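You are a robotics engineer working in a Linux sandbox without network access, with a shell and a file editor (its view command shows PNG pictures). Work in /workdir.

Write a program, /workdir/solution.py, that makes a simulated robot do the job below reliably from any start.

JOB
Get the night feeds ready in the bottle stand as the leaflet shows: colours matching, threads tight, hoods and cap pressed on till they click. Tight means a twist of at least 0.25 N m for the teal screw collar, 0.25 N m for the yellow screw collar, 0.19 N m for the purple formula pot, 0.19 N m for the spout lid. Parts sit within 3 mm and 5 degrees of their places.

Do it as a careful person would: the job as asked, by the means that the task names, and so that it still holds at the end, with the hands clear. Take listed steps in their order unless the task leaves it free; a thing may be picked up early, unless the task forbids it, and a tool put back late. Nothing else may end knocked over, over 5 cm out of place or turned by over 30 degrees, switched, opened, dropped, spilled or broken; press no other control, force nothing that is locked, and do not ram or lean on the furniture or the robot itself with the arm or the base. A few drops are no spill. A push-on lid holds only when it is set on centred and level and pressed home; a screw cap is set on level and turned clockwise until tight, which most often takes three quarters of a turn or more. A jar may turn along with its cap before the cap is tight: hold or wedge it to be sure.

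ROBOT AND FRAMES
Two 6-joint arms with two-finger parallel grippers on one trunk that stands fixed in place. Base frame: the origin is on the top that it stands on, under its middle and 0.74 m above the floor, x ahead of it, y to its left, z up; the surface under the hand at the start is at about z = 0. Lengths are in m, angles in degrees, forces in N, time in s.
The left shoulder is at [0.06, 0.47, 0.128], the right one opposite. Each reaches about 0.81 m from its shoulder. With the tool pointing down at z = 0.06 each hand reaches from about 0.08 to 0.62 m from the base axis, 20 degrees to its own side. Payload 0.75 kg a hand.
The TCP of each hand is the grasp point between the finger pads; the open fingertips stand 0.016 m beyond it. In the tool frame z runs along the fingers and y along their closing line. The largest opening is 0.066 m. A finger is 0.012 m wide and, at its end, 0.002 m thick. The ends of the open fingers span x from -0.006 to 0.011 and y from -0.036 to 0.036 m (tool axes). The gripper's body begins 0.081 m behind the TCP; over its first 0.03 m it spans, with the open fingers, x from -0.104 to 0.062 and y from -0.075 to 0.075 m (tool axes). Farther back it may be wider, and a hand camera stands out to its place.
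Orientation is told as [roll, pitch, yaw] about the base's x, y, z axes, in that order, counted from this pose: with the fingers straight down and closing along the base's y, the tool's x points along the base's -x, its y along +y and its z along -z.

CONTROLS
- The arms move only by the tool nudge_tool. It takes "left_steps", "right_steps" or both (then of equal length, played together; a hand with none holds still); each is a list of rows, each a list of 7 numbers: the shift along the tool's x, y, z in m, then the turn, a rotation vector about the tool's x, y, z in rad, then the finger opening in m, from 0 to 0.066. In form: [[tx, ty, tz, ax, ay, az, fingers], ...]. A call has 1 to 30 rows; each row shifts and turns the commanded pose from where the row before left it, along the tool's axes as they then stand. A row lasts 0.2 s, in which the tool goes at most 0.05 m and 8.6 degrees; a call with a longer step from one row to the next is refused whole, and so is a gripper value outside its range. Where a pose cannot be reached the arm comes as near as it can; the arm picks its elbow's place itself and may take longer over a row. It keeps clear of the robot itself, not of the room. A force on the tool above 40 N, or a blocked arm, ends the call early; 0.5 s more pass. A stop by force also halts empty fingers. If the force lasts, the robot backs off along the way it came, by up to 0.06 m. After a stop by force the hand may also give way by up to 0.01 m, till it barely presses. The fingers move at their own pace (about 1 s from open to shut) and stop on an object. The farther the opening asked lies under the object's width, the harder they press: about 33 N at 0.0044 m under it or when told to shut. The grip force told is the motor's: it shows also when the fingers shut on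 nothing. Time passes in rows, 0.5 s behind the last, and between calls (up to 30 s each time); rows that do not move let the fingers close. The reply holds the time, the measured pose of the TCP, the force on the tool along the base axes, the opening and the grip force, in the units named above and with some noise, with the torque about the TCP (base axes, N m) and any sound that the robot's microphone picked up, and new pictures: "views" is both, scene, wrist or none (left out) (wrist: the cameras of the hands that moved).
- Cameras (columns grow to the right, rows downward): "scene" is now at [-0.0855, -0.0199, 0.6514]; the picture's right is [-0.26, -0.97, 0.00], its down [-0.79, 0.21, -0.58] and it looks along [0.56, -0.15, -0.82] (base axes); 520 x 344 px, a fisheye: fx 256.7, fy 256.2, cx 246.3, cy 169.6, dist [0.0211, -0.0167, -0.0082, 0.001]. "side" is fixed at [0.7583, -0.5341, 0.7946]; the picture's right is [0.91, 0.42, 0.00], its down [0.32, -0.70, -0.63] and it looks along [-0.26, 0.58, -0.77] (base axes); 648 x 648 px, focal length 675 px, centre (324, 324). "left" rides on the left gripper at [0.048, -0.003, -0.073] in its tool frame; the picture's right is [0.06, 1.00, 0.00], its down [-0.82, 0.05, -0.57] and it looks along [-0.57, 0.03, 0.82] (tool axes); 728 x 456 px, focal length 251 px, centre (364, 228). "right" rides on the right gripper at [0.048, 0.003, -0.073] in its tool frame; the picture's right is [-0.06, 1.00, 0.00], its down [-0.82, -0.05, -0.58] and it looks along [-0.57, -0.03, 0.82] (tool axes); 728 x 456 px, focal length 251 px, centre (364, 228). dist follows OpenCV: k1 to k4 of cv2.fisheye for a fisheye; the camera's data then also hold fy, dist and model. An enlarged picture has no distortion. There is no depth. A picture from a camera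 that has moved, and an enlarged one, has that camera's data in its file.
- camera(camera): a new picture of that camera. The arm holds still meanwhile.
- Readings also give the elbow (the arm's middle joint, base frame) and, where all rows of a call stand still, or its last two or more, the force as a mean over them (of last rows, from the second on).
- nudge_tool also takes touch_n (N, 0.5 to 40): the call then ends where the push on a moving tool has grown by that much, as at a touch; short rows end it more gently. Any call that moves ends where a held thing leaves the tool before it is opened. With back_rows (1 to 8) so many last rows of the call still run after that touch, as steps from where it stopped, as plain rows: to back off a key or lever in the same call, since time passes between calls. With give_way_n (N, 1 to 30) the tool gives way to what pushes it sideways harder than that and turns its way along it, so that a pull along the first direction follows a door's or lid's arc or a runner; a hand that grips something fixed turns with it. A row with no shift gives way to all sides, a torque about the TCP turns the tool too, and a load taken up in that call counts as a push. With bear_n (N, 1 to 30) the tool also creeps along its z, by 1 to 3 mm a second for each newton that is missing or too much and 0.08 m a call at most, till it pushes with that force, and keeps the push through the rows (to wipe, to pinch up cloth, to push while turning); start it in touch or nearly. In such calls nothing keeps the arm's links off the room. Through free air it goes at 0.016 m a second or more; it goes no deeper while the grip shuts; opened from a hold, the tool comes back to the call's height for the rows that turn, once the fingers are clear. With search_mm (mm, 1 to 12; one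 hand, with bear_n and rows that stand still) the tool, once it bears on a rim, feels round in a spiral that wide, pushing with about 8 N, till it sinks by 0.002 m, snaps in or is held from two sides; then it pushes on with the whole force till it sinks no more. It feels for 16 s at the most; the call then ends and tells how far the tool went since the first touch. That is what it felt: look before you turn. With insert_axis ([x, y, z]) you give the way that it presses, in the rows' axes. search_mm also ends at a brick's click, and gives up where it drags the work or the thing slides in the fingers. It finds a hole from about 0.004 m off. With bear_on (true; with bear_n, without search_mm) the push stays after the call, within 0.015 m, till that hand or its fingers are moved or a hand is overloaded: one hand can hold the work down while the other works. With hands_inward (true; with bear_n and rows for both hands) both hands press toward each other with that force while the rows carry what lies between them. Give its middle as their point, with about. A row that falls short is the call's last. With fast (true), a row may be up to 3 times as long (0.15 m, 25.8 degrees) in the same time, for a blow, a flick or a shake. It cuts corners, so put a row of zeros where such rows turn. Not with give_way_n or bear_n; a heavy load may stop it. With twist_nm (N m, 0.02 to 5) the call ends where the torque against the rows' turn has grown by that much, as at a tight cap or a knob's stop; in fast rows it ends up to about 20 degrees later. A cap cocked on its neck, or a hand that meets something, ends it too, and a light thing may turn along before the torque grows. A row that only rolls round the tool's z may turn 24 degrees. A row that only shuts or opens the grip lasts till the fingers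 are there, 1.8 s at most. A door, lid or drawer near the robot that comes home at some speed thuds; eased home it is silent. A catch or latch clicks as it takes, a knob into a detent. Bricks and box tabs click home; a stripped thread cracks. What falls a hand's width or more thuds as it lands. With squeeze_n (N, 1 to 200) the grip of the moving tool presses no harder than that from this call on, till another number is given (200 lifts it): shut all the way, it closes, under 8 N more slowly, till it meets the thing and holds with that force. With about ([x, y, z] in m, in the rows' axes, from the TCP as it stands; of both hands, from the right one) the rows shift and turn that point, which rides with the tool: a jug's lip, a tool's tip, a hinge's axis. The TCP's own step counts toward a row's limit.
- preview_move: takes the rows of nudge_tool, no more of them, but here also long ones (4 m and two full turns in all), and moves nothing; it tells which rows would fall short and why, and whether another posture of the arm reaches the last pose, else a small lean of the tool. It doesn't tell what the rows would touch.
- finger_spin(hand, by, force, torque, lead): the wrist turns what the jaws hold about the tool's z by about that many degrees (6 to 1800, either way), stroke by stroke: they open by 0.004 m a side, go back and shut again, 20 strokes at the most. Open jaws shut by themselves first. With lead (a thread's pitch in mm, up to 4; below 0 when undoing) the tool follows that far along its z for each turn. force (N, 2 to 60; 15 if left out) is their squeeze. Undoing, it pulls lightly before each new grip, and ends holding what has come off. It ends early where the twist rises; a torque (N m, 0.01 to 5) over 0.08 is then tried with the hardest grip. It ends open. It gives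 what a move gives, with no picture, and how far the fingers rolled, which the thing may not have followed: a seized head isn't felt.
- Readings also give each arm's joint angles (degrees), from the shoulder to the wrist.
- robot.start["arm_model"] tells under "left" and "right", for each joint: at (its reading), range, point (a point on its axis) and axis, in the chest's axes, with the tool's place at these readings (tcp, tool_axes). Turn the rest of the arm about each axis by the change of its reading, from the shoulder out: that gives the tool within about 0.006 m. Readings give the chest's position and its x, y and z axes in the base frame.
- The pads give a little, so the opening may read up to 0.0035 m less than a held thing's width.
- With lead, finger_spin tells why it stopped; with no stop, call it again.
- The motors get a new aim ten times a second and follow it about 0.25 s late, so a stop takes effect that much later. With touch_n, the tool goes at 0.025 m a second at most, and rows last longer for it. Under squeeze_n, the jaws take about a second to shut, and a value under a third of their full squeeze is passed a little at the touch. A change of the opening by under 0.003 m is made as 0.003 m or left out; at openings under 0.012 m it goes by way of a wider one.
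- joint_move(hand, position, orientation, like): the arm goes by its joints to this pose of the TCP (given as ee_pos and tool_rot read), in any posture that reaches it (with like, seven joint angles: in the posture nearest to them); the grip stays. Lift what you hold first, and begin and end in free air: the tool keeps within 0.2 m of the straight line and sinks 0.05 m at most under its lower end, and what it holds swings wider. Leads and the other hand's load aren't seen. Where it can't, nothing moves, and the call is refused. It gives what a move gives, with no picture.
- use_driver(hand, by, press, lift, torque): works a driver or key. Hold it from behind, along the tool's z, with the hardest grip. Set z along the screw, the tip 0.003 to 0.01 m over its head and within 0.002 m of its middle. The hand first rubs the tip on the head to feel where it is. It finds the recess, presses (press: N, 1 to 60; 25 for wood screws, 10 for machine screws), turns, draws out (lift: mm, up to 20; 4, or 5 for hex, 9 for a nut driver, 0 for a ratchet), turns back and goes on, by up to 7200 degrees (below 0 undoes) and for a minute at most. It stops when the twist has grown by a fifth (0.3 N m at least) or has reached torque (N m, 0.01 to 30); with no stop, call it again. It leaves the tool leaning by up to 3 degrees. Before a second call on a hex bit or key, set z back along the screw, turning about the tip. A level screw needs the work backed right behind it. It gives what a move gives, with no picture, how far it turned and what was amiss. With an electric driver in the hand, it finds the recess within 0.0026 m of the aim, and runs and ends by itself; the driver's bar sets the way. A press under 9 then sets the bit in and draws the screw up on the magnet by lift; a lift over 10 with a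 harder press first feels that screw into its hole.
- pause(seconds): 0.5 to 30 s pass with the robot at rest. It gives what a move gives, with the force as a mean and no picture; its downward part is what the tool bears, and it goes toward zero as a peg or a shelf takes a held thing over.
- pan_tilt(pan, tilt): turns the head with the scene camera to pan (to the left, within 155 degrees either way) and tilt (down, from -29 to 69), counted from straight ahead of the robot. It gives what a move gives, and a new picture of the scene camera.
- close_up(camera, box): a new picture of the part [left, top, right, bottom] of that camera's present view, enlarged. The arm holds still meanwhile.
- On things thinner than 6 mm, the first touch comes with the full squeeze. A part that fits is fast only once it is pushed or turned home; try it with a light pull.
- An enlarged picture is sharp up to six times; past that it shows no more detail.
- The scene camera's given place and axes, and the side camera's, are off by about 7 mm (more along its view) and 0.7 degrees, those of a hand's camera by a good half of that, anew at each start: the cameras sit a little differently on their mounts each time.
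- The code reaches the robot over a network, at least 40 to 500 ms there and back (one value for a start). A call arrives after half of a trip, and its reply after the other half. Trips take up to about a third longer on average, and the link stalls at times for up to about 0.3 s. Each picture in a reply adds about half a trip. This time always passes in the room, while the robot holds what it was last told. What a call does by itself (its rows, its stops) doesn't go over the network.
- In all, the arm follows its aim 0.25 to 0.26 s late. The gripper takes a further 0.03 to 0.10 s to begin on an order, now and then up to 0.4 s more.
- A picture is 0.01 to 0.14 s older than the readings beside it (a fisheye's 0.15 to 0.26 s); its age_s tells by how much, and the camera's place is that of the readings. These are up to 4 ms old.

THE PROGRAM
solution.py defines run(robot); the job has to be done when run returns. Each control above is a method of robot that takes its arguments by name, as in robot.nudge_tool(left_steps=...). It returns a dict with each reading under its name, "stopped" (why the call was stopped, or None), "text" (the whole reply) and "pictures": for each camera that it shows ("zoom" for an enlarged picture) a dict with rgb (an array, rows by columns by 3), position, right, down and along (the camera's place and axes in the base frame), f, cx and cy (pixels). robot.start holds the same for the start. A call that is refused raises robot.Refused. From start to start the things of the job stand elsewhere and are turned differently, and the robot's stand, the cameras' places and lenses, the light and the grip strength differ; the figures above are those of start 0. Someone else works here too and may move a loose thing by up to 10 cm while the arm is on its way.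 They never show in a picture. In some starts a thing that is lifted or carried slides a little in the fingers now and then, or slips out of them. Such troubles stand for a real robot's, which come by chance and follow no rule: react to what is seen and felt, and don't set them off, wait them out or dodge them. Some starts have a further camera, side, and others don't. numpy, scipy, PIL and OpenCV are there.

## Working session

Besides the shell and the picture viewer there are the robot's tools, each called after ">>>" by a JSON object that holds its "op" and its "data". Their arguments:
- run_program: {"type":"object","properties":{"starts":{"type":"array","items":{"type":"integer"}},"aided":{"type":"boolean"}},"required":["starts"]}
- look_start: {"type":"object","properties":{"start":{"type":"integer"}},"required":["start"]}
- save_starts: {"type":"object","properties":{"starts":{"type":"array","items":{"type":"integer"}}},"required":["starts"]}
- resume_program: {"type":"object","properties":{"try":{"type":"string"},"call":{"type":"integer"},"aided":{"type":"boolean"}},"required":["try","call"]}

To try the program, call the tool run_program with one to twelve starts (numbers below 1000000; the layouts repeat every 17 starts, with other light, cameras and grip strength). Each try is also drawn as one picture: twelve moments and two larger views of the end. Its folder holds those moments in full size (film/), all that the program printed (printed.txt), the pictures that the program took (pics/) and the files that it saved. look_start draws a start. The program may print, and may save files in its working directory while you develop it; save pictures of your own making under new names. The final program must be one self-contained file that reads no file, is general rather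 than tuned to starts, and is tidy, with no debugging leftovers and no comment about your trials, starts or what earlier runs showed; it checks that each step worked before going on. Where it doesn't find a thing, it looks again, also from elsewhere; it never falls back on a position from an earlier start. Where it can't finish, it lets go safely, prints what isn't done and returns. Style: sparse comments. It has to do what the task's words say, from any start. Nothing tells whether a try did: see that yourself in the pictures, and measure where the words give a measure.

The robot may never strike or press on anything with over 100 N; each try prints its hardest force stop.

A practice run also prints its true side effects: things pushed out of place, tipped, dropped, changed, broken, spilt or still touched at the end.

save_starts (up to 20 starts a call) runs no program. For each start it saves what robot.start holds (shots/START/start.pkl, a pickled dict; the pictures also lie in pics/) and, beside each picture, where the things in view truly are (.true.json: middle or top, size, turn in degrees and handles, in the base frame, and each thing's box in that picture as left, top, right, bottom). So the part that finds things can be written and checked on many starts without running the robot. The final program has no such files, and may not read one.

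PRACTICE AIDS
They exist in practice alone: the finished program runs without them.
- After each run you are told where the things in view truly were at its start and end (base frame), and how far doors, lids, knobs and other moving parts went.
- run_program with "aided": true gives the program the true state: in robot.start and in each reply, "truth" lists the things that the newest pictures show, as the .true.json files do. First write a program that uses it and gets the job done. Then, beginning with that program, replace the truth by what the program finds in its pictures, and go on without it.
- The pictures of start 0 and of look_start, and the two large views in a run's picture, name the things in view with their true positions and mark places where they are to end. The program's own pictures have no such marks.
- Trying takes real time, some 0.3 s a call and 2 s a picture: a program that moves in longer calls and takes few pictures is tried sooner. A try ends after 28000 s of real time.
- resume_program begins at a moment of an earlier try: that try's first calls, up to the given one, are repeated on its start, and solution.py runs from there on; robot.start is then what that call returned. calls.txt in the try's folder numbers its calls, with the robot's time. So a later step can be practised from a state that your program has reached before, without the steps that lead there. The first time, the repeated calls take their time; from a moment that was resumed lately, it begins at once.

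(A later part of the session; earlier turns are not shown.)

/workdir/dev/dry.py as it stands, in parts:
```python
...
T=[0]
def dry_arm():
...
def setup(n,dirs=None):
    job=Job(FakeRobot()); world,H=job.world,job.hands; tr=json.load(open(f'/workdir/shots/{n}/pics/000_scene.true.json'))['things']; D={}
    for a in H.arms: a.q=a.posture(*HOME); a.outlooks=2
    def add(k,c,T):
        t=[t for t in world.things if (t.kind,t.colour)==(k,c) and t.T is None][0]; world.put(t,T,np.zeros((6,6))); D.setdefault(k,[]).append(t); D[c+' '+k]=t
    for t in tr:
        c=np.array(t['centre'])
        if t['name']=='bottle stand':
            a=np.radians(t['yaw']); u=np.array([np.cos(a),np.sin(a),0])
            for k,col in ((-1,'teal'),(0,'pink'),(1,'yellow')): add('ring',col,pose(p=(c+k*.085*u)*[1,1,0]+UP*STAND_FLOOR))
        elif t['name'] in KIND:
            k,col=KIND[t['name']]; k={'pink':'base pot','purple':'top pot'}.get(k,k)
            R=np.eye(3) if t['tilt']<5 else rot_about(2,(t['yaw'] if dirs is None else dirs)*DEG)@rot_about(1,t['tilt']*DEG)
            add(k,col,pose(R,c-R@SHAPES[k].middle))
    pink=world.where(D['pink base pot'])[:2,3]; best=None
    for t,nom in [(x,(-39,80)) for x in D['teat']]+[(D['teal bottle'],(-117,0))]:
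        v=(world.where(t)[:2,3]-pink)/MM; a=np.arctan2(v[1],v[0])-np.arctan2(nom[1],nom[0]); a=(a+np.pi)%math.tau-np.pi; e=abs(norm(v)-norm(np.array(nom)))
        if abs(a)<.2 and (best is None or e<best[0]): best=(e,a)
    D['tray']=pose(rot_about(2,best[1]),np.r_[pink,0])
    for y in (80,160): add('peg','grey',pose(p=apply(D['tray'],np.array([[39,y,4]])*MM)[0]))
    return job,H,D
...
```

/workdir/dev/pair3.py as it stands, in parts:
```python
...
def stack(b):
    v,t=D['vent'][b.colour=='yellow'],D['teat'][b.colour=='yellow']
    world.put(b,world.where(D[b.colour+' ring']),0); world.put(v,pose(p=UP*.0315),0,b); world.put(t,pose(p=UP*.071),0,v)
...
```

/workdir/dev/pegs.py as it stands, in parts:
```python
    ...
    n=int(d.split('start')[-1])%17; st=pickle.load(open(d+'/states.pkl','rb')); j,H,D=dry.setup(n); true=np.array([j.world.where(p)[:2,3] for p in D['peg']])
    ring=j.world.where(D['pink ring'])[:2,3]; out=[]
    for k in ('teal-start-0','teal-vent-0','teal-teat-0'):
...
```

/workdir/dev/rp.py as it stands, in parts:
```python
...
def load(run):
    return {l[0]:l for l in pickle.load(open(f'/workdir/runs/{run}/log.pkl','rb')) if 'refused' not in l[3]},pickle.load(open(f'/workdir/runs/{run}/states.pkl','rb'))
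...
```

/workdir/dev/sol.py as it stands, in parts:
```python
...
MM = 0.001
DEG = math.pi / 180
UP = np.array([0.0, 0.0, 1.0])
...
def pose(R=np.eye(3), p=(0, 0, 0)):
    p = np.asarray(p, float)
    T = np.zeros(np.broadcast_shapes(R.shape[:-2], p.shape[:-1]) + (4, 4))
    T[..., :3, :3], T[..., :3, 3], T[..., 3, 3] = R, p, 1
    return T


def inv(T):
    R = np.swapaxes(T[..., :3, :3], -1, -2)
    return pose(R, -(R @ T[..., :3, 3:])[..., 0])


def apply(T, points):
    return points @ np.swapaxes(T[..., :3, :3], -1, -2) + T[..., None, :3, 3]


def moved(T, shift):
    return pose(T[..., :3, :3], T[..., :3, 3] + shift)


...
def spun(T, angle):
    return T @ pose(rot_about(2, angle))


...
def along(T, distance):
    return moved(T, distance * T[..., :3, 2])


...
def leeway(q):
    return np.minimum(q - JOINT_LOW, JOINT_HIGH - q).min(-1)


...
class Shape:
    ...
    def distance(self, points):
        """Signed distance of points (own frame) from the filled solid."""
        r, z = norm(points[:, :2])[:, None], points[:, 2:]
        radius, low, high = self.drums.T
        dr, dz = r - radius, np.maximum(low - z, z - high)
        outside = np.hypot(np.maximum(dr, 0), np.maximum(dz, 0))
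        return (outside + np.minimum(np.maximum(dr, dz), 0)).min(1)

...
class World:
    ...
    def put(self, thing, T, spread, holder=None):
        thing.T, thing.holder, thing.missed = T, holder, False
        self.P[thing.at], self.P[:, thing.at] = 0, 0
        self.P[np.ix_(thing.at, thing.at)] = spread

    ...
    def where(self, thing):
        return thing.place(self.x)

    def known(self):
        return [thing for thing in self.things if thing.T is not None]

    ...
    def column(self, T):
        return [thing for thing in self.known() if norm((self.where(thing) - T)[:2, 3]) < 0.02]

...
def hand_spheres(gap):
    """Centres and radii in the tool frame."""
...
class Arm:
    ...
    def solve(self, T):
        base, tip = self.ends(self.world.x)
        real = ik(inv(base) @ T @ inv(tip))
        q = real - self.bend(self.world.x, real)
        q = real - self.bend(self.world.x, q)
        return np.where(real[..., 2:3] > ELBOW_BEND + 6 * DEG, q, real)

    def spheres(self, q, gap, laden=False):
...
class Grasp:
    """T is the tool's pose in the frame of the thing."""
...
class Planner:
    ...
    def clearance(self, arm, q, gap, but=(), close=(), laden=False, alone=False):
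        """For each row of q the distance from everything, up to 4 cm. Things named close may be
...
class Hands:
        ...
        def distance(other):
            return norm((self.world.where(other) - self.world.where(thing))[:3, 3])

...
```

```bash
cd /workdir; cat src/e_arm.py; cat src/a_geometry.py | sed -n 60,169p
```

```text
# ---------------------------------------------------------------- the robot

OPEN = 0.066
STIFFNESS = np.array([43, 265, 227, 10.4, 37.1, 10.4])
FRICTION = DEG * np.array([0.28, 0, 0.4, 0.12, 0.08, 0.25])
NOTICED = DEG * np.array([0.03, 0.04, 0.06, 0.1, 0.08, 0.15])
WANDER = np.r_[[0.7 * MM] * 3, [0.15 * DEG] * 3]


class Setback(Exception):
    """A step did not work out; it may when it is tried afresh."""


def hand_spheres(gap):
    """Centres and radii in the tool frame."""
    d = np.array([1.5, 5, 10, 17, 26, 38, 52, 68, 85])
    r = np.minimum(1 + 0.21 * d, 11.5)
    half = np.minimum(5 + 0.35 * d, 29) - r
    rows = [np.c_[2.5 + k * half, side * (gap / MM / 2 + 0.11 * np.minimum(d, 60) + r), 16 - d, r]
            for side in (-1, 1) for k in (-1, 0, 1)]
    rows += [[x, y, -92, 16] for x in (-8, 8) for y in range(-62, 63, 31)]
    rows += [[x, y, z, 17] for x, z in ((-91, -100), (-72, -112)) for y in (-9, 9)]
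    rows += [[53, 0, -82, 13], [32, 0, -92, 12], [-45, 0, -120, 22],
             [-7, 0, -122, 33], [0, 0, -160, 34], [0, 0, -200, 38]]
    return MM * np.vstack(rows)


class Head:
    def __init__(self, robot, world):
        self.robot, self.balance = robot, 1.0
        self.at = world.allot([6 * MM] * 3 + [0.7 * DEG] * 3)
        self.swell = world.allot([0.2], -0.3)
        self.whole = None

    def view(self, x, told):
        error = x[..., self.at]
        return pose(rot(error[..., 3:]) @ told[:3, :3], told[:3, 3] + error[..., :3])

    def zoom(self, point, half_angle):
        if self.whole is None:
            self.whole = Picture(self.robot.pan_tilt(pan=0, tilt=45)["pictures"]["scene"], self)
        whole = self.whole
        ray = unit(apply(inv(whole.told), np.array([point]))[0])
        half = whole.f * half_angle
        centre = whole.centre + whole.f * math.acos(ray[2]) * unit(ray[:2])
        centre = np.clip(centre, half, whole.size - half)
        box = [int(v) for v in np.r_[centre - half, centre + half]]
        return self.robot.close_up(camera="scene", box=box)["pictures"]["zoom"]

    def survey(self):
        shots = [self.zoom([0.5, y, 0.03], 13 * DEG) for y in (0.04, 0.35, -0.27)]
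        if np.isscalar(self.balance):
            self.balance = white_balance([Picture(shot, self) for shot in shots])
        return [Picture(shot, self) for shot in shots]


class Arm:
    """q holds the joint angles as the motors read them; the world's state makes them true."""

    def __init__(self, robot, world, hand):
        self.robot, self.world, self.hand = robot, world, hand
        self.sign = 1 if hand == "left" else -1
        self.shoulder = np.array([0.06, 0.47 * self.sign, 0.128])
        self.at = world.allot(np.r_[DEG * np.array([2, 2, 2, 4, 2, 2]), 0.5, 0.5, 1.0,
                                    [4 * MM] * 3, 0.4 * DEG, 0.4 * DEG, 0,
                                    [0.5 * MM] * 3, [0.3 * DEG] * 3, WANDER])
        world.x[self.at[7]] = 1.0
        self.swell = world.allot([0.2], -0.3)
        self.balance, self.held, self.grasp, self.other = 1.0, None, None, None
        self.q = ik(self.reading(robot.start))
        told = Picture(robot.start["pictures"][hand], self).told
        self.nominal = self.mount = inv(moved(self.reading(robot.start), self.shoulder)) @ told
        self.aim = fk(self.q - droop(self.q))
        self.opening, self.gap, self.outlooks = OPEN, robot.start[hand + "_finger_gap"], 0
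        self.side, self.trim, self.clicked, self.laden = np.zeros(6, int), np.zeros((3, 6)), False, False

    def reading(self, reply):
        R = Rotation.from_euler("xyz", reply[self.hand + "_tool_rot"], degrees=True).as_matrix()
        return pose(R @ R_DOWN, reply[self.hand + "_ee_pos"] - self.shoulder)

    def bend(self, x, q):
        c = x[..., self.at]
        return c[..., :6] + droop(q) * (c[..., 6:9] @ np.eye(6)[[1, 2, 4]])

    def ends(self, x):
        c = x[..., self.at]
        return moved(motion(c[..., 9:15]), self.shoulder), motion(c[..., 15:21] + c[..., 21:27])

    def place(self, x, q=None):
        q = self.q if q is None else q
        base, tip = self.ends(x)
        return base @ fk(q + self.bend(x, q)) @ tip

    def states(self):
        return self.at

    def view(self, x, told):
        return self.place(x) @ self.mount

    def tool(self, q=None):
        return self.place(self.world.x, q)

    def solve(self, T):
        base, tip = self.ends(self.world.x)
        real = ik(inv(base) @ T @ inv(tip))
        q = real - self.bend(self.world.x, real)
        q = real - self.bend(self.world.x, q)
        return np.where(real[..., 2:3] > ELBOW_BEND + 6 * DEG, q, real)

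    def spheres(self, q, gap, laden=False):
        hand = hand_spheres(gap)
        for part, T in self.world.tower(self.held) if laden else []:
            skin = apply(self.held.T @ T, part.shape.skin)
            hand = np.vstack([hand, np.c_[skin, np.zeros(len(skin))]])
        elbow, wrist, _, _ = chain(q)
        forearm = [elbow + share * (wrist - elbow) for share in (0, 0.2, 0.4, 0.55, 0.7, 0.85)]
        links = self.shoulder + np.stack([0.6 * elbow] + forearm, 1)
        radii = np.r_[hand[:, 3], MM * np.array([45, 60, 50, 40, 36, 36, 36])]
        return np.concatenate([apply(self.tool(q), hand[:, :3]), links], 1), radii

    def cover(self, picture):
        centres, radii = self.spheres(self.q[None], self.gap)
        picture.cover_spheres(apply(inv(picture.view(self.world.x)), centres[0]), radii)

    def arrive(self, q):
        self.world.fade(self.at[21:], WANDER, math.exp(-np.abs(q - self.q).sum() / (60 * DEG)))
        self.q = q

    def read(self, reply):
        self.arrive(ik(self.reading(reply)))
        self.gap, self.reply = reply[self.hand + "_finger_gap"], reply
        self.clicked |= any(sound in str(reply.get("heard")) for sound in ("snap", "click"))
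        return reply

    def shoot(self, data=None):
        picture = Picture(data or self.robot.camera(camera=self.hand)["pictures"][self.hand], self)
        picture.cover_fingers(self.mount, self.gap)
        self.arrive(ik(moved(picture.told @ inv(self.nominal), -self.shoulder)))
        self.other.cover(picture)
        return picture

    def look(self):
        picture = self.shoot()
        self.world.observe(picture)
        return picture

    def calibrate(self):
        """Finds the camera's mount and colour cast; True if the fingers showed well enough."""
        data = self.robot.camera(camera=self.hand)["pictures"][self.hand]
        self.balance = self.balance * white_balance([self.shoot(data)])
        self.mount, support = find_mount(self.shoot(data), self.nominal, self.gap)
        self.world.observe(self.shoot(data))
        return support > 0.55

    def rows(self, joints):
        """Rows that take the commanded pose to that of these joint angles."""
        start, change = self.aim, offset(inv(self.aim) @ fk(joints))
        count = math.ceil(max(norm(change[:3]) / 0.045, norm(change[3:]) / (8 * DEG), 1))
        rows = []
        for i in range(1, count + 1):
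            aim = start @ motion(change * i / count)
            rows.append(offset(inv(self.aim) @ aim).tolist() + [self.opening])
            self.aim = aim
        return rows

    def send(self, rows, **options):
        """A stop resets the commanded poses, which are then only roughly known."""
        for i in range(0, len(rows), 30):
            try:
                reply = self.read(self.robot.nudge_tool(**{self.hand + "_steps": rows[i:i + 30]}, **options))
            except self.robot.Refused as refusal:
                self.aim = fk(self.q - droop(self.q))
                raise Setback(f"a move of the {self.hand} arm was refused") from refusal
            if reply["stopped"]:
                for arm in (self, self.other):
                    arm.read(reply)
                    arm.aim = fk(arm.q - 0.6 * droop(arm.q))
                if "left the tool" in reply["stopped"] and self.held:
                    self.lose()
                raise Setback(f"the {self.hand} arm {reply['stopped'].split(';')[0]}")
        return reply

    def lose(self):
        thing, self.held = self.held, None
        self.world.detach(thing, 4 * MM)
        thing.missed = True

    def aim_for(self, q, wrench=None):
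        """The command that makes the soft, sticky joints rest at q and push with the wrench."""
        sag = droop(q)
        stick = FRICTION + [0, 0.6 * sag[1], 0, 0, 0, 0]
        aim = q - sag + self.side * stick + self.trim[self.side, np.arange(6)]
        return aim if wrench is None else aim + jacobian(q).T @ wrench / STIFFNESS

    def follow(self, path, speed, rest=2, wrench=None, **options):
        """Moves through joint angles, easing in and out."""
        path = np.vstack([self.q, path])
        miles = mileage(path)
        count = math.ceil(miles[-1] / (0.2 * speed) + 0.5)
        shares = np.arange(1, count + 1) / count
        marks = miles[-1] * (shares - 0.12 * np.sin(2 * math.pi * shares))
        rows, anchor = [], self.q
        for q in np.stack([np.interp(marks, miles, angles) for angles in path.T], 1):
            asked = np.abs(q - anchor) > NOTICED
            self.side = np.where(asked, np.sign(q - anchor), self.side).astype(int)
            anchor = np.where(asked, q, anchor)
            rows += self.rows(self.aim_for(q, wrench))
        return self.send(rows + [[0, 0, 0, 0, 0, 0, self.opening]] * rest, **options)

    def line(self, T):
        start = self.tool()
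        count = math.ceil(norm(offset(inv(start) @ T) * [1, 1, 1, 0.2, 0.2, 0.2]) / 0.01 + 0.01)
        return self.solve(blend(start, T, np.arange(1, count + 1) / count))

    def glide(self, T, speed=0.04, **options):
        """Goes straight through free air, and learns from where the joints come to rest."""
        path, start = self.line(T), self.q
        reply = self.follow(path, speed, **options)
        miss = np.clip(path[-1] - self.q, -0.4 * DEG, 0.4 * DEG)
        slid = self.side * (self.q - start) > 0.4 * DEG
        self.learn([0.5, 0.5, 0.5, 0.3, 0.2, 0.3] * miss * slid)
        self.trim *= 0.95
        return reply

    def learn(self, change):
        at = self.side, np.arange(6)
        self.trim[at] = np.clip(self.trim[at] + change, -0.6 * DEG, 0.6 * DEG)

    def arc(self, T, point, start, end, pitch=0.0):
        """Joint angles for the pose T as it swings about the upright through the point."""
        angles = np.linspace(start, end, 2 + int(abs(end - start) / (3 * DEG)))[1:]
        turns = pose(rot_about(2, angles), point + UP * pitch * angles[:, None] / math.tau)
        return self.solve(turns @ moved(T, -point))

    def twist(self, point):
        """The torque on the tool about the upright through the point."""
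        force, torque = self.reply[self.hand + "_ft_force"], self.reply[self.hand + "_wrist_torque"]
        return torque[2] + np.cross(self.tool()[:3, 3] - point, force)[2]

    def miss(self, T, point, slack):
        """Shift and turn that take the tool to T, at a point of the base frame, in units of slack."""
        change = T @ inv(self.tool())
        return np.r_[apply(change, point[None])[0] - point, offset(change)[3:]] / slack

    def trim_to(self, T, point, slack):
        """A small correction, which leaves the sticky big joints alone where the wrist can do it."""
        J, miss = jacobian(self.q), self.miss(T, point, slack)
        J[:3] += np.cross(J[3:].T, point - self.tool()[:3, 3]).T
        J, options = J / slack[:, None], []
        for free in itertools.product((0, 1), (0, 1), (0, 1), (1,), (1,), (1,)):
            A = J * free
            step = np.linalg.solve(A.T @ A + np.eye(6) / (4 * DEG) ** 2, A.T @ miss)
            effort = np.where(step * self.side > 0, 0.5, 1.5) @ (np.array(free) * [0.5, 1, 1, 0, 0, 0])
            options.append((((miss - A @ step) ** 2).sum() + effort, step))
        step = min(options, key=lambda option: option[0])[1]
        self.side[step == 0] = 0
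        goal = self.q + step
        self.follow([goal], 0.03)
        stuck = (goal - self.q) * step > 0.6 * step ** 2
        self.learn([0.7, 0.7, 0.7, 0, 0, 0] * np.clip(step, -0.3 * DEG, 0.3 * DEG) * stuck)

    def resync(self):
        """A joint move to where the arm is: it resets the commanded pose, which drifts with use."""
        T = fk(self.q - droop(self.q))
        rpy = Rotation.from_matrix(T[:3, :3] @ R_DOWN).as_euler("xyz", degrees=True)
        try:
            self.read(self.robot.joint_move(
                hand=self.hand, position=(T[:3, 3] + self.shoulder).tolist(), orientation=rpy.tolist(),
                like=np.insert(self.q * MIRROR[self.hand] / DEG, 2, 0).tolist()))
        except self.robot.Refused:
            return
        self.aim, self.side = T, np.zeros(6, int)

    def grip(self, opening, **options):
        self.opening = opening
        return self.send([[0, 0, 0, 0, 0, 0, opening]], **options)

    def posture(self, x, y, z, azimuth, tilt):
        """Joint angles for a pose given for the left arm and mirrored for the right."""
        T = pose(lean(self.sign * azimuth * DEG, tilt * DEG), (x, self.sign * y, z))
        return ik(moved(T, -self.shoulder))
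def moved(T, shift):
    return pose(T[..., :3, :3], T[..., :3, 3] + shift)


def motion(x):
    """The pose for a shift and a rotation vector; offset() is its inverse."""
    return pose(rot(x[..., 3:]), x[..., :3])


def offset(T):
    turn = Rotation.from_matrix(T[..., :3, :3].reshape(-1, 3, 3)).as_rotvec()
    return np.concatenate([T[..., :3, 3], turn.reshape(T.shape[:-2] + (3,))], -1)


def align(a, b):
    """The least rotation that takes direction a to direction b."""
    v = np.cross(a, b)
    axis = unit(v) if norm(v) > 1e-9 else np.array([1.0, 0.0, 0.0])
    return rot(axis * math.atan2(norm(v), a @ b))


def blend(A, B, shares):
    shares = np.asarray(shares, float)[..., None]
    return pose(A[:3, :3] @ rot(shares * offset(inv(A) @ B)[3:]), A[:3, 3] + shares * (B - A)[:3, 3])


def spun(T, angle):
    return T @ pose(rot_about(2, angle))


def spun_like(T, other):
    """The pose T, turned about its own z to lie as near to the other as it can."""
    return pose(align(other[:3, 2], T[:3, 2]) @ other[:3, :3], T[:3, 3])


def along(T, distance):
    return moved(T, distance * T[..., :3, 2])


def tilt_of(T):
    return np.arccos(np.clip(T[..., 2, 2], -1, 1))


def lean(azimuth, tilt):
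    """Tool axes with the fingers tilted from straight down toward the azimuth, camera below."""
    return rot_about(2, azimuth) @ rot_about(1, -np.asarray(tilt)) @ R_DOWN


# ---------------------------------------------------------------- kinematics

UPPER_ARM, FOREARM, HAND, ELBOW_BEND = 0.30585, 0.30, 0.1997, math.atan2(0.05955, 0.3)
JOINT_LOW = DEG * np.array([-120, -90, 24, -115, 12, -168])
JOINT_HIGH = DEG * np.array([120, 66, 165, 115, 120, 168])
MIRROR = {"left": np.array([-1, 1, 1, -1, 1, -1]), "right": np.ones(6)}


def chain(q):
    """Elbow, wrist, the six joint axes and the tool pose, from the shoulder."""
    frames = [rot_about(2, q[..., 0])]
    for j, axis in enumerate((1, 1, 2, 1, 2), 1):
        frames.append(frames[-1] @ rot_about(axis, q[..., j]))
    elbow = frames[1] @ (UPPER_ARM * np.array([math.sin(ELBOW_BEND), 0, math.cos(ELBOW_BEND)]))
    wrist = elbow + FOREARM * frames[2][..., 2]
    axes = np.stack([F[..., axis] for F, axis in zip(frames, (2, 1, 1, 2, 1, 2))], -2)
    return elbow, wrist, axes, pose(frames[5], wrist + HAND * frames[5][..., 2])


def fk(q):
    return chain(q)[3]


def ik(T):
    """Joint angles with the elbow up; a pose out of reach gets a straight elbow."""
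    x, y, z = np.moveaxis(T[..., :3, 3] - HAND * T[..., :3, 2], -1, 0)
    cosine = (x * x + y * y + z * z - UPPER_ARM ** 2 - FOREARM ** 2) / (2 * UPPER_ARM * FOREARM)
    fold = np.arccos(np.clip(cosine, -1, 1))
    q0 = np.arctan2(y, x)
    rise = np.arctan2(FOREARM * np.sin(fold), UPPER_ARM + FOREARM * np.cos(fold))
    q1 = np.arctan2(np.hypot(x, y), z) - rise - ELBOW_BEND
    q2 = fold + ELBOW_BEND
    M = rot_about(1, -q1 - q2) @ rot_about(2, -q0) @ T[..., :3, :3]
    return np.stack([q0, q1, q2, np.arctan2(M[..., 1, 2], M[..., 0, 2]), tilt_of(M),
                     np.arctan2(M[..., 2, 1], -M[..., 2, 0])], -1)


def leeway(q):
    return np.minimum(q - JOINT_LOW, JOINT_HIGH - q).min(-1)


def mileage(path):
    """Distance gone at each point of a path of joint angles, with turns counted as well."""
    shifts = norm(np.diff(fk(path)[:, :3, 3], axis=0))
    return np.r_[0, np.cumsum(np.maximum(shifts, 0.2 * np.abs(np.diff(path, axis=0)).max(1)))]


def jacobian(q):
    elbow, wrist, axes, T = chain(q)
    pivots = np.array([np.zeros(3), np.zeros(3), elbow, wrist, wrist, wrist])
    return np.vstack([np.cross(axes, T[:3, 3] - pivots).T, axes.T])


def droop(q):
    """How far gravity turns each soft joint past its aim."""
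    elbow, wrist, _, T = chain(q)
    out = np.stack([np.cos(q[..., 0]), np.sin(q[..., 0]), 0 * q[..., 0]], -1)
    re, rw, rt = [(p * out).sum(-1) for p in (elbow, wrist, T[..., :3, 3])]
    return DEG * np.stack([0 * re, re + 1.25 * rw + 0.75 * rt, 1.45 * (rt - re),
                           0 * re, 0.08 + 1.2 * (rt - rw), 0 * re], -1)
```

```bash
cd /workdir/dev; cat > pk.py <<'E'
import sys,dry,sol
from dry import *
dry_arm()
for n in map(int,sys.argv[1:]):
    job,H,D=setup(n); w=job.world
    # finished bottles in their rings
    for c in ('teal','yellow'):
        b=D[c+' bottle']; w.put(b,w.where(D[c+' ring']),np.zeros((6,6)))
        w.put(D[c+' collar'],pose(p=UP*.088),np.zeros((6,6)),b); w.put(D[c+' hood'],pose(p=UP*.0112),np.zeros((6,6)),D[c+' collar'])
    pot=D['pink base pot']; T=w.where(D['pink ring'])
    print(n,T[:3,3].round(3))
    for arm in H.arms:
      for op in (66,61):
        out=[]
        for a in range(30,86,5):
            g=Grasp(22*MM,54*MM,a*DEG,0); g.opening=op*MM
            tools=spun(T,np.arange(144)*2.5*DEG)@g.T
            q=arm.solve(np.stack([tools,along(tools,-.03),along(tools,-.06),moved(tools,UP*.03)]))
            sl=leeway(q).min(0)
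            room=H.planner.clearance(arm,q.reshape(-1,6),g.opening,[pot],w.column(T),alone=True).reshape(4,-1).min(0)/MM
            room[sl<0]=-99; i=room.argmax(); out.append(f'{a}:{room[i]:.0f}/{sl[i]/DEG:.0f}')
        print('  ',arm.hand,op,*out)
E
python pk.py 0 3 7 16
```

```text
0 [0.509 0.038 0.012]
   left 66 30:-12/22 35:-11/26 40:-8/27 45:-7/25 50:-5/23 55:-6/20 60:-8/16 65:-10/1 70:-19/0 75:-22/9 80:-23/7 85:-22/5
   left 61 30:-12/22 35:-11/26 40:-6/25 45:-4/23 50:-4/20 55:-4/17 60:-6/16 65:-10/1 70:-19/0 75:-22/9 80:-23/7 85:-22/5
   right 66 30:-21/9 35:-27/16 40:-24/18 45:-24/19 50:-21/9 55:-23/5 60:-23/4 65:-28/0 70:-22/1 75:-22/4 80:-24/3 85:-23/0
   right 61 30:-21/9 35:-27/16 40:-25/18 45:-24/19 50:-21/9 55:-22/5 60:-22/1 65:-28/0 70:-22/1 75:-22/4 80:-24/3 85:-23/0
3 [0.509 0.051 0.012]
   left 66 30:-12/23 35:-10/27 40:-7/27 45:-5/27 50:-4/27 55:-6/24 60:-7/21 65:-10/2 70:-20/2 75:-22/5 80:-24/11 85:-23/8
   left 61 30:-12/23 35:-10/27 40:-5/27 45:-4/26 50:-3/24 55:-4/21 60:-6/21 65:-9/2 70:-20/2 75:-22/5 80:-24/11 85:-23/8
   right 66 30:-28/0 35:-27/13 40:-25/15 45:-25/18 50:-21/9 55:-22/3 60:-23/2 65:-28/1 70:-22/12 75:-23/8 80:-24/5 85:-25/3
   right 61 30:-28/0 35:-27/13 40:-25/16 45:-25/18 50:-20/7 55:-21/1 60:-23/2 65:-28/1 70:-22/12 75:-23/8 80:-24/5 85:-25/3
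7 [0.508 0.05  0.012]
   left 66 30:-11/24 35:-8/27 40:-6/27 45:-5/26 50:-4/24 55:-5/22 60:-6/21 65:-9/3 70:-20/2 75:-22/9 80:-23/3 85:-22/8
   left 61 30:-11/24 35:-8/27 40:-4/27 45:-3/26 50:-2/24 55:-3/22 60:-5/18 65:-9/3 70:-20/2 75:-22/9 80:-23/3 85:-22/8
   right 66 30:-26/1 35:-27/13 40:-25/16 45:-25/18 50:-22/9 55:-23/3 60:-23/2 65:-28/0 70:-22/12 75:-22/8 80:-23/1 85:-27/2
   right 61 30:-27/2 35:-27/13 40:-25/16 45:-25/18 50:-21/9 55:-22/3 60:-23/2 65:-28/0 70:-22/12 75:-22/8 80:-23/1 85:-27/2
16 [0.509 0.102 0.012]
   left 66 30:-3/30 35:-2/31 40:-0/29 45:2/27 50:4/27 55:3/25 60:-3/10 65:-12/4 70:-20/0 75:-22/15 80:-23/10 85:-22/6
   left 61 30:-1/30 35:1/31 40:2/29 45:4/27 50:6/27 55:3/23 60:-3/10 65:-12/4 70:-20/0 75:-22/15 80:-23/10 85:-22/6
   right 66 30:-99/-13 35:-99/-13 40:-99/-13 45:-26/8 50:-27/10 55:-26/0 60:-28/11 65:-28/0 70:-22/6 75:-23/4 80:-25/1 85:-29/0
   right 61 30:-99/-13 35:-99/-13 40:-99/-13 45:-26/7 50:-27/10 55:-26/0 60:-28/11 65:-28/0 70:-22/6 75:-23/4 80:-25/1 85:-29/0
```

```bash
cd /workdir/dev; cat > pk2.py <<'E'
import sys,dry,sol
from dry import *
dry_arm()
def parts(H,arm,q,gap,but,close):
    centres,radii=arm.spheres(q,gap); x,y,z=np.moveaxis(centres,-1,0)
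    out={}
    out['leaflet']=np.max([0.89*(x-0.293-0.11*np.abs(y)+0.51*z),z-0.27,np.abs(y-0.025)-0.285],0)-radii
    for t in H.world.known():
        if t not in but:
            p=apply(inv(H.world.where(t)),centres); out[t.name]=t.shape.distance(p.reshape(-1,3)).reshape(p.shape[:2])-radii
    r=[]
    for k,v in out.items():
        i,j=np.unravel_index(v.argmin(),v.shape)
        if v[i,j]<.008:
            hs=hand_spheres(gap); r.append(f'{k} {v[i,j]/MM:.1f} pose{i} sph{(hs[j]/MM).round() if j<len(hs) else j-len(hs)}')
    return r
for n in map(int,sys.argv[1:]):
    job,H,D=setup(n); w=job.world
    for c in ('teal','yellow'):
        b=D[c+' bottle']; w.put(b,w.where(D[c+' ring']),np.zeros((6,6)))
        w.put(D[c+' collar'],pose(p=UP*.088),np.zeros((6,6)),b); w.put(D[c+' hood'],pose(p=UP*.0112),np.zeros((6,6)),D[c+' collar'])
    pot=D['pink base pot']; T=w.where(D['pink ring']); arm=H.arms[0]
    for a in (40,45,50,55,60):
        g=Grasp(22*MM,54*MM,a*DEG,0)
        tools=spun(T,np.arange(144)*2.5*DEG)@g.T
        q=arm.solve(np.stack([tools,along(tools,-.03),along(tools,-.06),moved(tools,UP*.03)]))
        sl=leeway(q).min(0)
        room=H.planner.clearance(arm,q.reshape(-1,6),g.opening,[pot],w.column(T),alone=True).reshape(4,-1).min(0)/MM
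        room[sl<0]=-99; i=room.argmax(); print(n,a,i*2.5,parts(H,arm,q[:,i],g.opening,[pot],[]))
E
python pk2.py 0 7; python - <<'E'
import json,numpy as np
for n in range(17):
    tr=json.load(open(f'/workdir/shots/{n}/pics/000_scene.true.json'))['things']
    for t in tr:
        if 'leaflet' in t['name'] or 'stand' in t['name']: print(n,t['name'],t['centre'],t['size'],t['yaw'],end=' | ')
    print()
E
```

```text
0 40 345.0 ['leaflet -7.6 pose0 sph1', 'pink ring 3.3 pose0 sph[  7. -34.  14.   1.]', 'yellow bottle -5.9 pose0 sph[ -9.  50. -36.  12.]', 'yellow collar -6.9 pose0 sph[-15.  51. -52.  12.]', 'yellow hood -7.2 pose3 sph[-15.  51. -52.  12.]']
0 45 347.5 ['leaflet -6.5 pose0 sph1', 'pink ring 3.3 pose0 sph[  7. -34.  14.   1.]', 'yellow bottle -4.3 pose0 sph[ -9.  50. -36.  12.]', 'yellow collar -5.0 pose3 sph[ -9.  50. -36.  12.]', 'yellow hood -5.3 pose3 sph[ -9.  50. -36.  12.]']
0 50 347.5 ['leaflet -4.8 pose0 sph1', 'pink ring 3.3 pose0 sph[  7. -34.  14.   1.]', 'yellow bottle -3.5 pose0 sph[ -9.  50. -36.  12.]', 'yellow collar -4.2 pose3 sph[ -9.  50. -36.  12.]', 'yellow hood -4.4 pose3 sph[ -9.  50. -36.  12.]']
0 55 345.0 ['leaflet -5.6 pose1 sph2', 'pink ring 3.2 pose0 sph[  7. -34.  14.   1.]', 'yellow bottle -4.3 pose0 sph[ -9.  50. -36.  12.]', 'yellow collar -5.0 pose3 sph[ -9.  50. -36.  12.]', 'yellow hood -4.2 pose3 sph[ -9.  50. -36.  12.]']
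0 60 340.0 ['leaflet -6.2 pose1 sph2', 'pink ring 3.2 pose0 sph[  7. -34.  14.   1.]', 'yellow bottle -7.3 pose0 sph[ -9.  50. -36.  12.]', 'yellow collar -8.0 pose3 sph[ -9.  50. -36.  12.]', 'yellow hood -5.2 pose3 sph[-15.  51. -52.  12.]']
7 40 350.0 ['leaflet -5.3 pose0 sph1', 'pink ring 3.3 pose0 sph[  7. -34.  14.   1.]', 'yellow bottle -4.7 pose0 sph[ -9.  50. -36.  12.]', 'yellow collar -4.9 pose0 sph[-15.  51. -52.  12.]', 'yellow hood -5.7 pose3 sph[ -9.  50. -36.  12.]']
7 45 350.0 ['leaflet -2.1 pose0 sph1', 'pink ring 3.3 pose0 sph[  7. -34.  14.   1.]', 'yellow bottle -4.1 pose0 sph[ -9.  50. -36.  12.]', 'yellow collar -4.7 pose3 sph[ -9.  50. -36.  12.]', 'yellow hood -5.1 pose3 sph[ -9.  50. -36.  12.]']
7 50 350.0 ['leaflet -2.1 pose1 sph2', 'pink ring 3.3 pose0 sph[  7. -34.  14.   1.]', 'yellow bottle -3.1 pose0 sph[ -9.  50. -36.  12.]', 'yellow collar -3.8 pose3 sph[ -9.  50. -36.  12.]', 'yellow hood -4.0 pose3 sph[ -9.  50. -36.  12.]']
7 55 347.5 ['leaflet -3.3 pose1 sph2', 'pink ring 3.2 pose0 sph[  7. -34.  14.   1.]', 'yellow bottle -4.0 pose0 sph[ -9.  50. -36.  12.]', 'yellow collar -4.7 pose3 sph[ -9.  50. -36.  12.]', 'yellow hood -3.9 pose3 sph[ -9.  50. -36.  12.]']
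7 60 345.0 ['leaflet -6.4 pose1 sph2', 'pink ring 3.2 pose0 sph[  7. -34.  14.   1.]', 'yellow bottle -5.0 pose0 sph[ -9.  50. -36.  12.]', 'yellow collar -5.7 pose3 sph[ -9.  50. -36.  12.]', 'yellow hood -2.6 pose3 sph[ -9.  50. -36.  12.]']
0 bottle stand [0.509, 0.038, 0.018] [0.245, 0.082, 0.028] 88.0 | 0 night feed leaflet [0.177, 0.04, 0.133] [0.42, 0.193, 0.265] 87.0 | 
1 bottle stand [0.508, 0.05, 0.018] [0.245, 0.082, 0.028] 90.0 | 1 night feed leaflet [0.188, -0.007, 0.133] [0.42, 0.193, 0.265] 89.0 | 
2 bottle stand [0.508, 0.05, 0.018] [0.245, 0.082, 0.028] 90.0 | 2 night feed leaflet [0.173, -0.006, 0.133] [0.42, 0.193, 0.265] 91.0 | 
3 bottle stand [0.509, 0.051, 0.018] [0.245, 0.082, 0.028] 92.0 | 3 night feed leaflet [0.18, 0.047, 0.133] [0.42, 0.193, 0.265] 84.0 | 
4 bottle stand [0.533, 0.042, 0.018] [0.245, 0.082, 0.028] 87.0 | 4 night feed leaflet [0.188, 0.053, 0.133] [0.42, 0.193, 0.265] 87.0 | 
5 bottle stand [0.533, 0.04, 0.018] [0.245, 0.082, 0.028] 97.0 | 5 night feed leaflet [0.182, 0.044, 0.133] [0.42, 0.193, 0.265] 96.0 | 
6 bottle stand [0.515, 0.041, 0.018] [0.245, 0.082, 0.028] 96.0 | 6 night feed leaflet [0.171, -0.027, 0.133] [0.42, 0.193, 0.265] 91.0 | 
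7 bottle stand [0.508, 0.05, 0.018] [0.245, 0.082, 0.028] 90.0 | 7 night feed leaflet [0.189, 0.006, 0.133] [0.42, 0.193, 0.265] 100.0 | 
8 bottle stand [0.516, 0.048, 0.018] [0.245, 0.082, 0.028] 89.0 | 
9 bottle stand [0.513, 0.054, 0.018] [0.245, 0.082, 0.028] 83.0 | 9 night feed leaflet [0.189, 0.047, 0.133] [0.42, 0.193, 0.265] 96.0 | 
10 bottle stand [0.508, 0.05, 0.018] [0.245, 0.082, 0.028] 90.0 | 10 night feed leaflet [0.179, 0.028, 0.133] [0.42, 0.193, 0.265] 89.0 | 
11 bottle stand [0.508, 0.05, 0.018] [0.245, 0.082, 0.028] 90.0 | 
12 bottle stand [0.508, 0.05, 0.018] [0.245, 0.082, 0.028] 90.0 | 12 night feed leaflet [0.174, 0.093, 0.133] [0.42, 0.193, 0.265] 85.0 | 
13 bottle stand [0.511, 0.052, 0.018] [0.245, 0.082, 0.028] 87.0 | 
14 bottle stand [0.508, 0.05, 0.018] [0.245, 0.082, 0.028] 90.0 | 14 night feed leaflet [0.173, -0.039, 0.133] [0.42, 0.193, 0.265] 88.0 | 
15 bottle stand [0.529, 0.058, 0.018] [0.245, 0.082, 0.028] 90.0 | 15 night feed leaflet [0.182, -0.045, 0.133] [0.42, 0.193, 0.265] 96.0 | 
16 bottle stand [0.509, 0.102, 0.018] [0.245, 0.082, 0.028] 87.0 | 16 night feed leaflet [0.186, 0.076, 0.133] [0.42, 0.193, 0.265] 86.0 | 
```

```bash
cd /workdir; ls runs | tail -14; ls runs/028_start11 runs/028_start11/film; cat dev/rec.py
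```

```text
025_start0
025_start15
026_start1
026_start2
026_start3
026_start4
027_start12
027_start2
027_start6
027_start7
028_start11
028_start13
028_start16
028_start8
runs/028_start11:
calls.txt
est.pkl
film
film.png
log.pkl
notes.txt
pics
printed.txt
solution.py
states.pkl

runs/028_start11/film:
00_0s.png
01_52s.png
02_99s.png
03_160s.png
04_282s.png
05_439s.png
06_675s.png
07_832s.png
08_1027s.png
09_1268s.png
10_1561s.png
11_1866s.png
import pickle, time, cv2, io, base64, zlib, traceback
np.set_printoptions(precision=1, suppress=True, linewidth=200, formatter={'float':lambda v:f'{v:.1f}'})
STATE=None
class Rec:
    def __init__(s, robot):
        s.r=robot; s.start=robot.start; s.Refused=robot.Refused; s.log=[]; s.n=0; s.states={}; s.truth=[]; s.t=0; s.est={}
        s.log.append((0,'start',{},s.strip(robot.start),0))
    def strip(s,r):
        d=dict(r); d['pictures']={c:{k:(v if k!='rgb' else cv2.imencode('.png',v)[1]) for k,v in p.items()} for c,p in r.get('pictures',{}).items()}
        return d
    def __getattr__(s,name):
        f=getattr(s.r,name)
        def g(**kw):
            t=time.time(); s.n+=1
            try: r=f(**kw)
            except s.r.Refused as e:
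                s.n-=1; s.log.append((s.n,name,kw,{'refused':str(e)},time.time()-t)); raise
            s.log.append((s.n,name,kw,s.strip(r),time.time()-t)); s.t=r.get('time_s',s.t)
            if r.get('pictures'): s.truth=r.get('truth') or []
            extra=[l for l in r['text'].split('\n') if not l.startswith(('time_s','left_','right_','left joints','right joints','chest','head pan','taken','stops so far'))]
            if name!='close_up' and (extra or r['stopped']): note('   TEXT',r['stopped'],extra)
            return r
        return g
    def save(s):
        pickle.dump(s.log,open('log.pkl','wb')); pickle.dump(s.states,open('states.pkl','wb')); pickle.dump(s.est,open('est.pkl','wb'))
        open('notes.txt','w').write('\n'.join(NOTES)+'\n')
NOTES=[]; REC=None
def note(*a): NOTES.append(f'{REC.n:4d} {REC.t:6.1f} '+' '.join(str(x) for x in a))
class Pk(pickle.Pickler):
    def persistent_id(s,o):
        if o is REC: return ('rec',)
        if isinstance(o,type) and o.__name__ in globals() and o is globals()[o.__name__] and not o.__module__.startswith(('numpy','scipy')): return ('g',o.__name__)
        if isinstance(o,Shape): return ('shape',[k for k,v in SHAPES.items() if v is o][0])
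        if isinstance(o,np.ndarray) and o.size>100000: return ('none',)
class Un(pickle.Unpickler):
    def persistent_load(s,p): return {'rec':lambda:REC,'g':lambda:globals()[p[1]],'shape':lambda:SHAPES[p[1]],'none':lambda:None}[p[0]]()
def dumps(o): b=io.BytesIO(); Pk(b).dump(o); return zlib.compress(b.getvalue())
def loads(b): return Un(io.BytesIO(zlib.decompress(b))).load()
def snap(label,o): REC.states[label]=(REC.n,dumps(o)); note('SNAP',label)
Arm.outlooks=2; Arm.laden=False; Thing.turned=0.
def restore():
    n,b=pickle.loads(base64.b64decode(STATE)); REC.n=n; o=loads(b); HH[:]=[x for x in (list(o) if isinstance(o,tuple) else [o,getattr(o,'H',None),getattr(o,'hands',None)]) if isinstance(x,Hands)][:1]; return o
TRUE={'teal bottle':'teal feeding bottle','yellow bottle':'yellow feeding bottle','blue vent':'vent tube','cream teat':'silicone teat','pink base pot':'pink formula pot','purple top pot':'purple formula pot','teal collar':'teal screw collar','yellow collar':'yellow screw collar','teal hood':'teal bottle hood','yellow hood':'yellow bottle hood','white lid':'spout lid','orange cap':'spout cap'}
def true_of(world,t):
    T=world.where(t); m=T[:3,:3]@t.shape.middle+T[:3,3]
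    c=[x for x in REC.truth if x['name']==TRUE.get(t.name)]
    return (m,min(c,key=lambda x:norm(np.array(x['centre'])-m))) if c else (m,None)
def report(world,things):
    out=[]
    for t in things:
        if t is None or t.T is None: continue
        m,x=true_of(world,t); s=getattr(t,'sighting',None)
        out.append(f"{t.name.split()[-1]}{'' if t.seen else ' UNSEEN'} s{s.support if s else 0:.2f}/{s.edges if s else 0} t{tilt_of(world.where(t))/DEG:.1f}"+(f" true{[round(v*1000) for v in x['centre']]} err{(m-x['centre'])/MM} T{x['tilt']} y{x['yaw']:.0f}" if x else f" {m/MM}"))
    return ' | '.join(out)
FOCUS=[]; HH=[]
def instrument():
    init=Hands.__init__
    def init2(s,*a): init(s,*a); HH[:]=[s]
    Hands.__init__=init2
    look,glide,grip,plan=Arm.look,Arm.glide,Arm.grip,Hands.plan
    def look2(s,*a,**k):
        s.H=HH[0] if HH else None; before=dumps(s); r=look(s,*a,**k); REC.est[REC.n]=before
        note('  look',report(s.world,FOCUS),'MISSED' if any(t.missed for t in s.world.things) else '',*[t.name for t in s.world.things if t.missed]); return r
    def glide2(s,T,*a,**k):
        d=norm((T-s.tool())[:3,3]); r=glide(s,T,*a,**k); note('  glide',round(d/MM,1),'left',(T-s.tool())[:3,3]/MM,'f',np.array(r.get(s.hand+'_mean force',r[s.hand+'_ft_force']))); return r
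    def grip2(s,o,**k):
        r=grip(s,o,**k); note('  grip',o,k,s.gap,r[s.hand+'_gripper_force']); return r
    def plan2(s,thing,goal,*a,**k):
        r=plan(s,thing,goal,*a,**k); FOCUS[:]=[thing]+([goal] if isinstance(goal,Thing) else [])
        note('PLAN',thing.name,r[1].hand,round(r[2].angle/DEG),f'w{r[2].width/MM:.0f}','flip' if r[2].T[2,0]>1e-6 else '','stop' if r[5] is not goal else '',np.round(r[0])); return r
    screw,follow,seat=Hands.screw,Arm.follow,Hands.seat
    def screw2(s,cap,jar,*a,**k):
        FOCUS[:]=[cap,jar]; r=s.planner.pairing(jar,s.world.where(jar),cap,s.world.where(cap))
        note('SCREW',cap.name,np.round(r[0]),[(x[0].hand,round(x[1].angle/DEG),round(x[2]/DEG)) for x in r[1:3] if x],round(r[3]/DEG)); return screw(s,cap,jar,*a,**k)
    def follow2(s,*a,**k):
        T=s.tool(); r=follow(s,*a,**k)
        if 'twist_nm' in k or k.get('wrench') is not None:
            note('  stroke',round(offset(s.tool()@inv(T))[5]/DEG),'off',(s.tool()-T)[:3,3]/MM,'f',np.array(r.get(s.hand+'_mean force',r[s.hand+'_ft_force'])),r['left_wrist_torque'][2],r['right_wrist_torque'][2],s.gap)
        return r
    def seat2(s,thing,*a,**k):
        s.__dict__.pop('sitting',0)
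        try: return seat(s,thing,*a,**k)
        finally:
            if hasattr(s,'sitting'): note('SITS',thing.name,s.sitting[:3,3]/MM,round(tilt_of(s.sitting)/DEG,1))
    Hands.screw,Arm.follow,Hands.seat=screw2,follow2,seat2
    watch=Hands.watch
    def watch2(s,thing):
        before=dumps((s,thing)); watch(s,thing); REC.est[REC.n]=before; note('  watch',report(s.world,FOCUS),'MISSED' if any(t.missed for t in s.world.things) else '',*[t.name for t in s.world.things if t.missed])
    Hands.watch=watch2
    trim=Arm.trim_to; press=Hands.press
    def press2(s,cap): FOCUS[:]=[cap,cap.root()]; note('PRESS',cap.name); return press(s,cap)
    Hands.press=press2
    def trim2(s,T,point,slack):
        a=s.miss(T,point,slack)*slack; c=apply(inv(s.tool()),point[None]); r=trim(s,T,point,slack); b=s.miss(T,apply(s.tool(),c)[0],slack)*slack
        note('  trim',a[:3]/MM,a[3:]/DEG,'->',b[:3]/MM,b[3:]/DEG,s.side); return r
    Arm.trim_to=trim2
    Arm.look,Arm.glide,Arm.grip,Hands.plan=look2,glide2,grip2,plan2
def run(robot):
    global REC
    REC=Rec(robot); instrument()
    try: main(REC)
    except Exception: note(traceback.format_exc()); print(traceback.format_exc()[-600:])
    finally: REC.save()
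```

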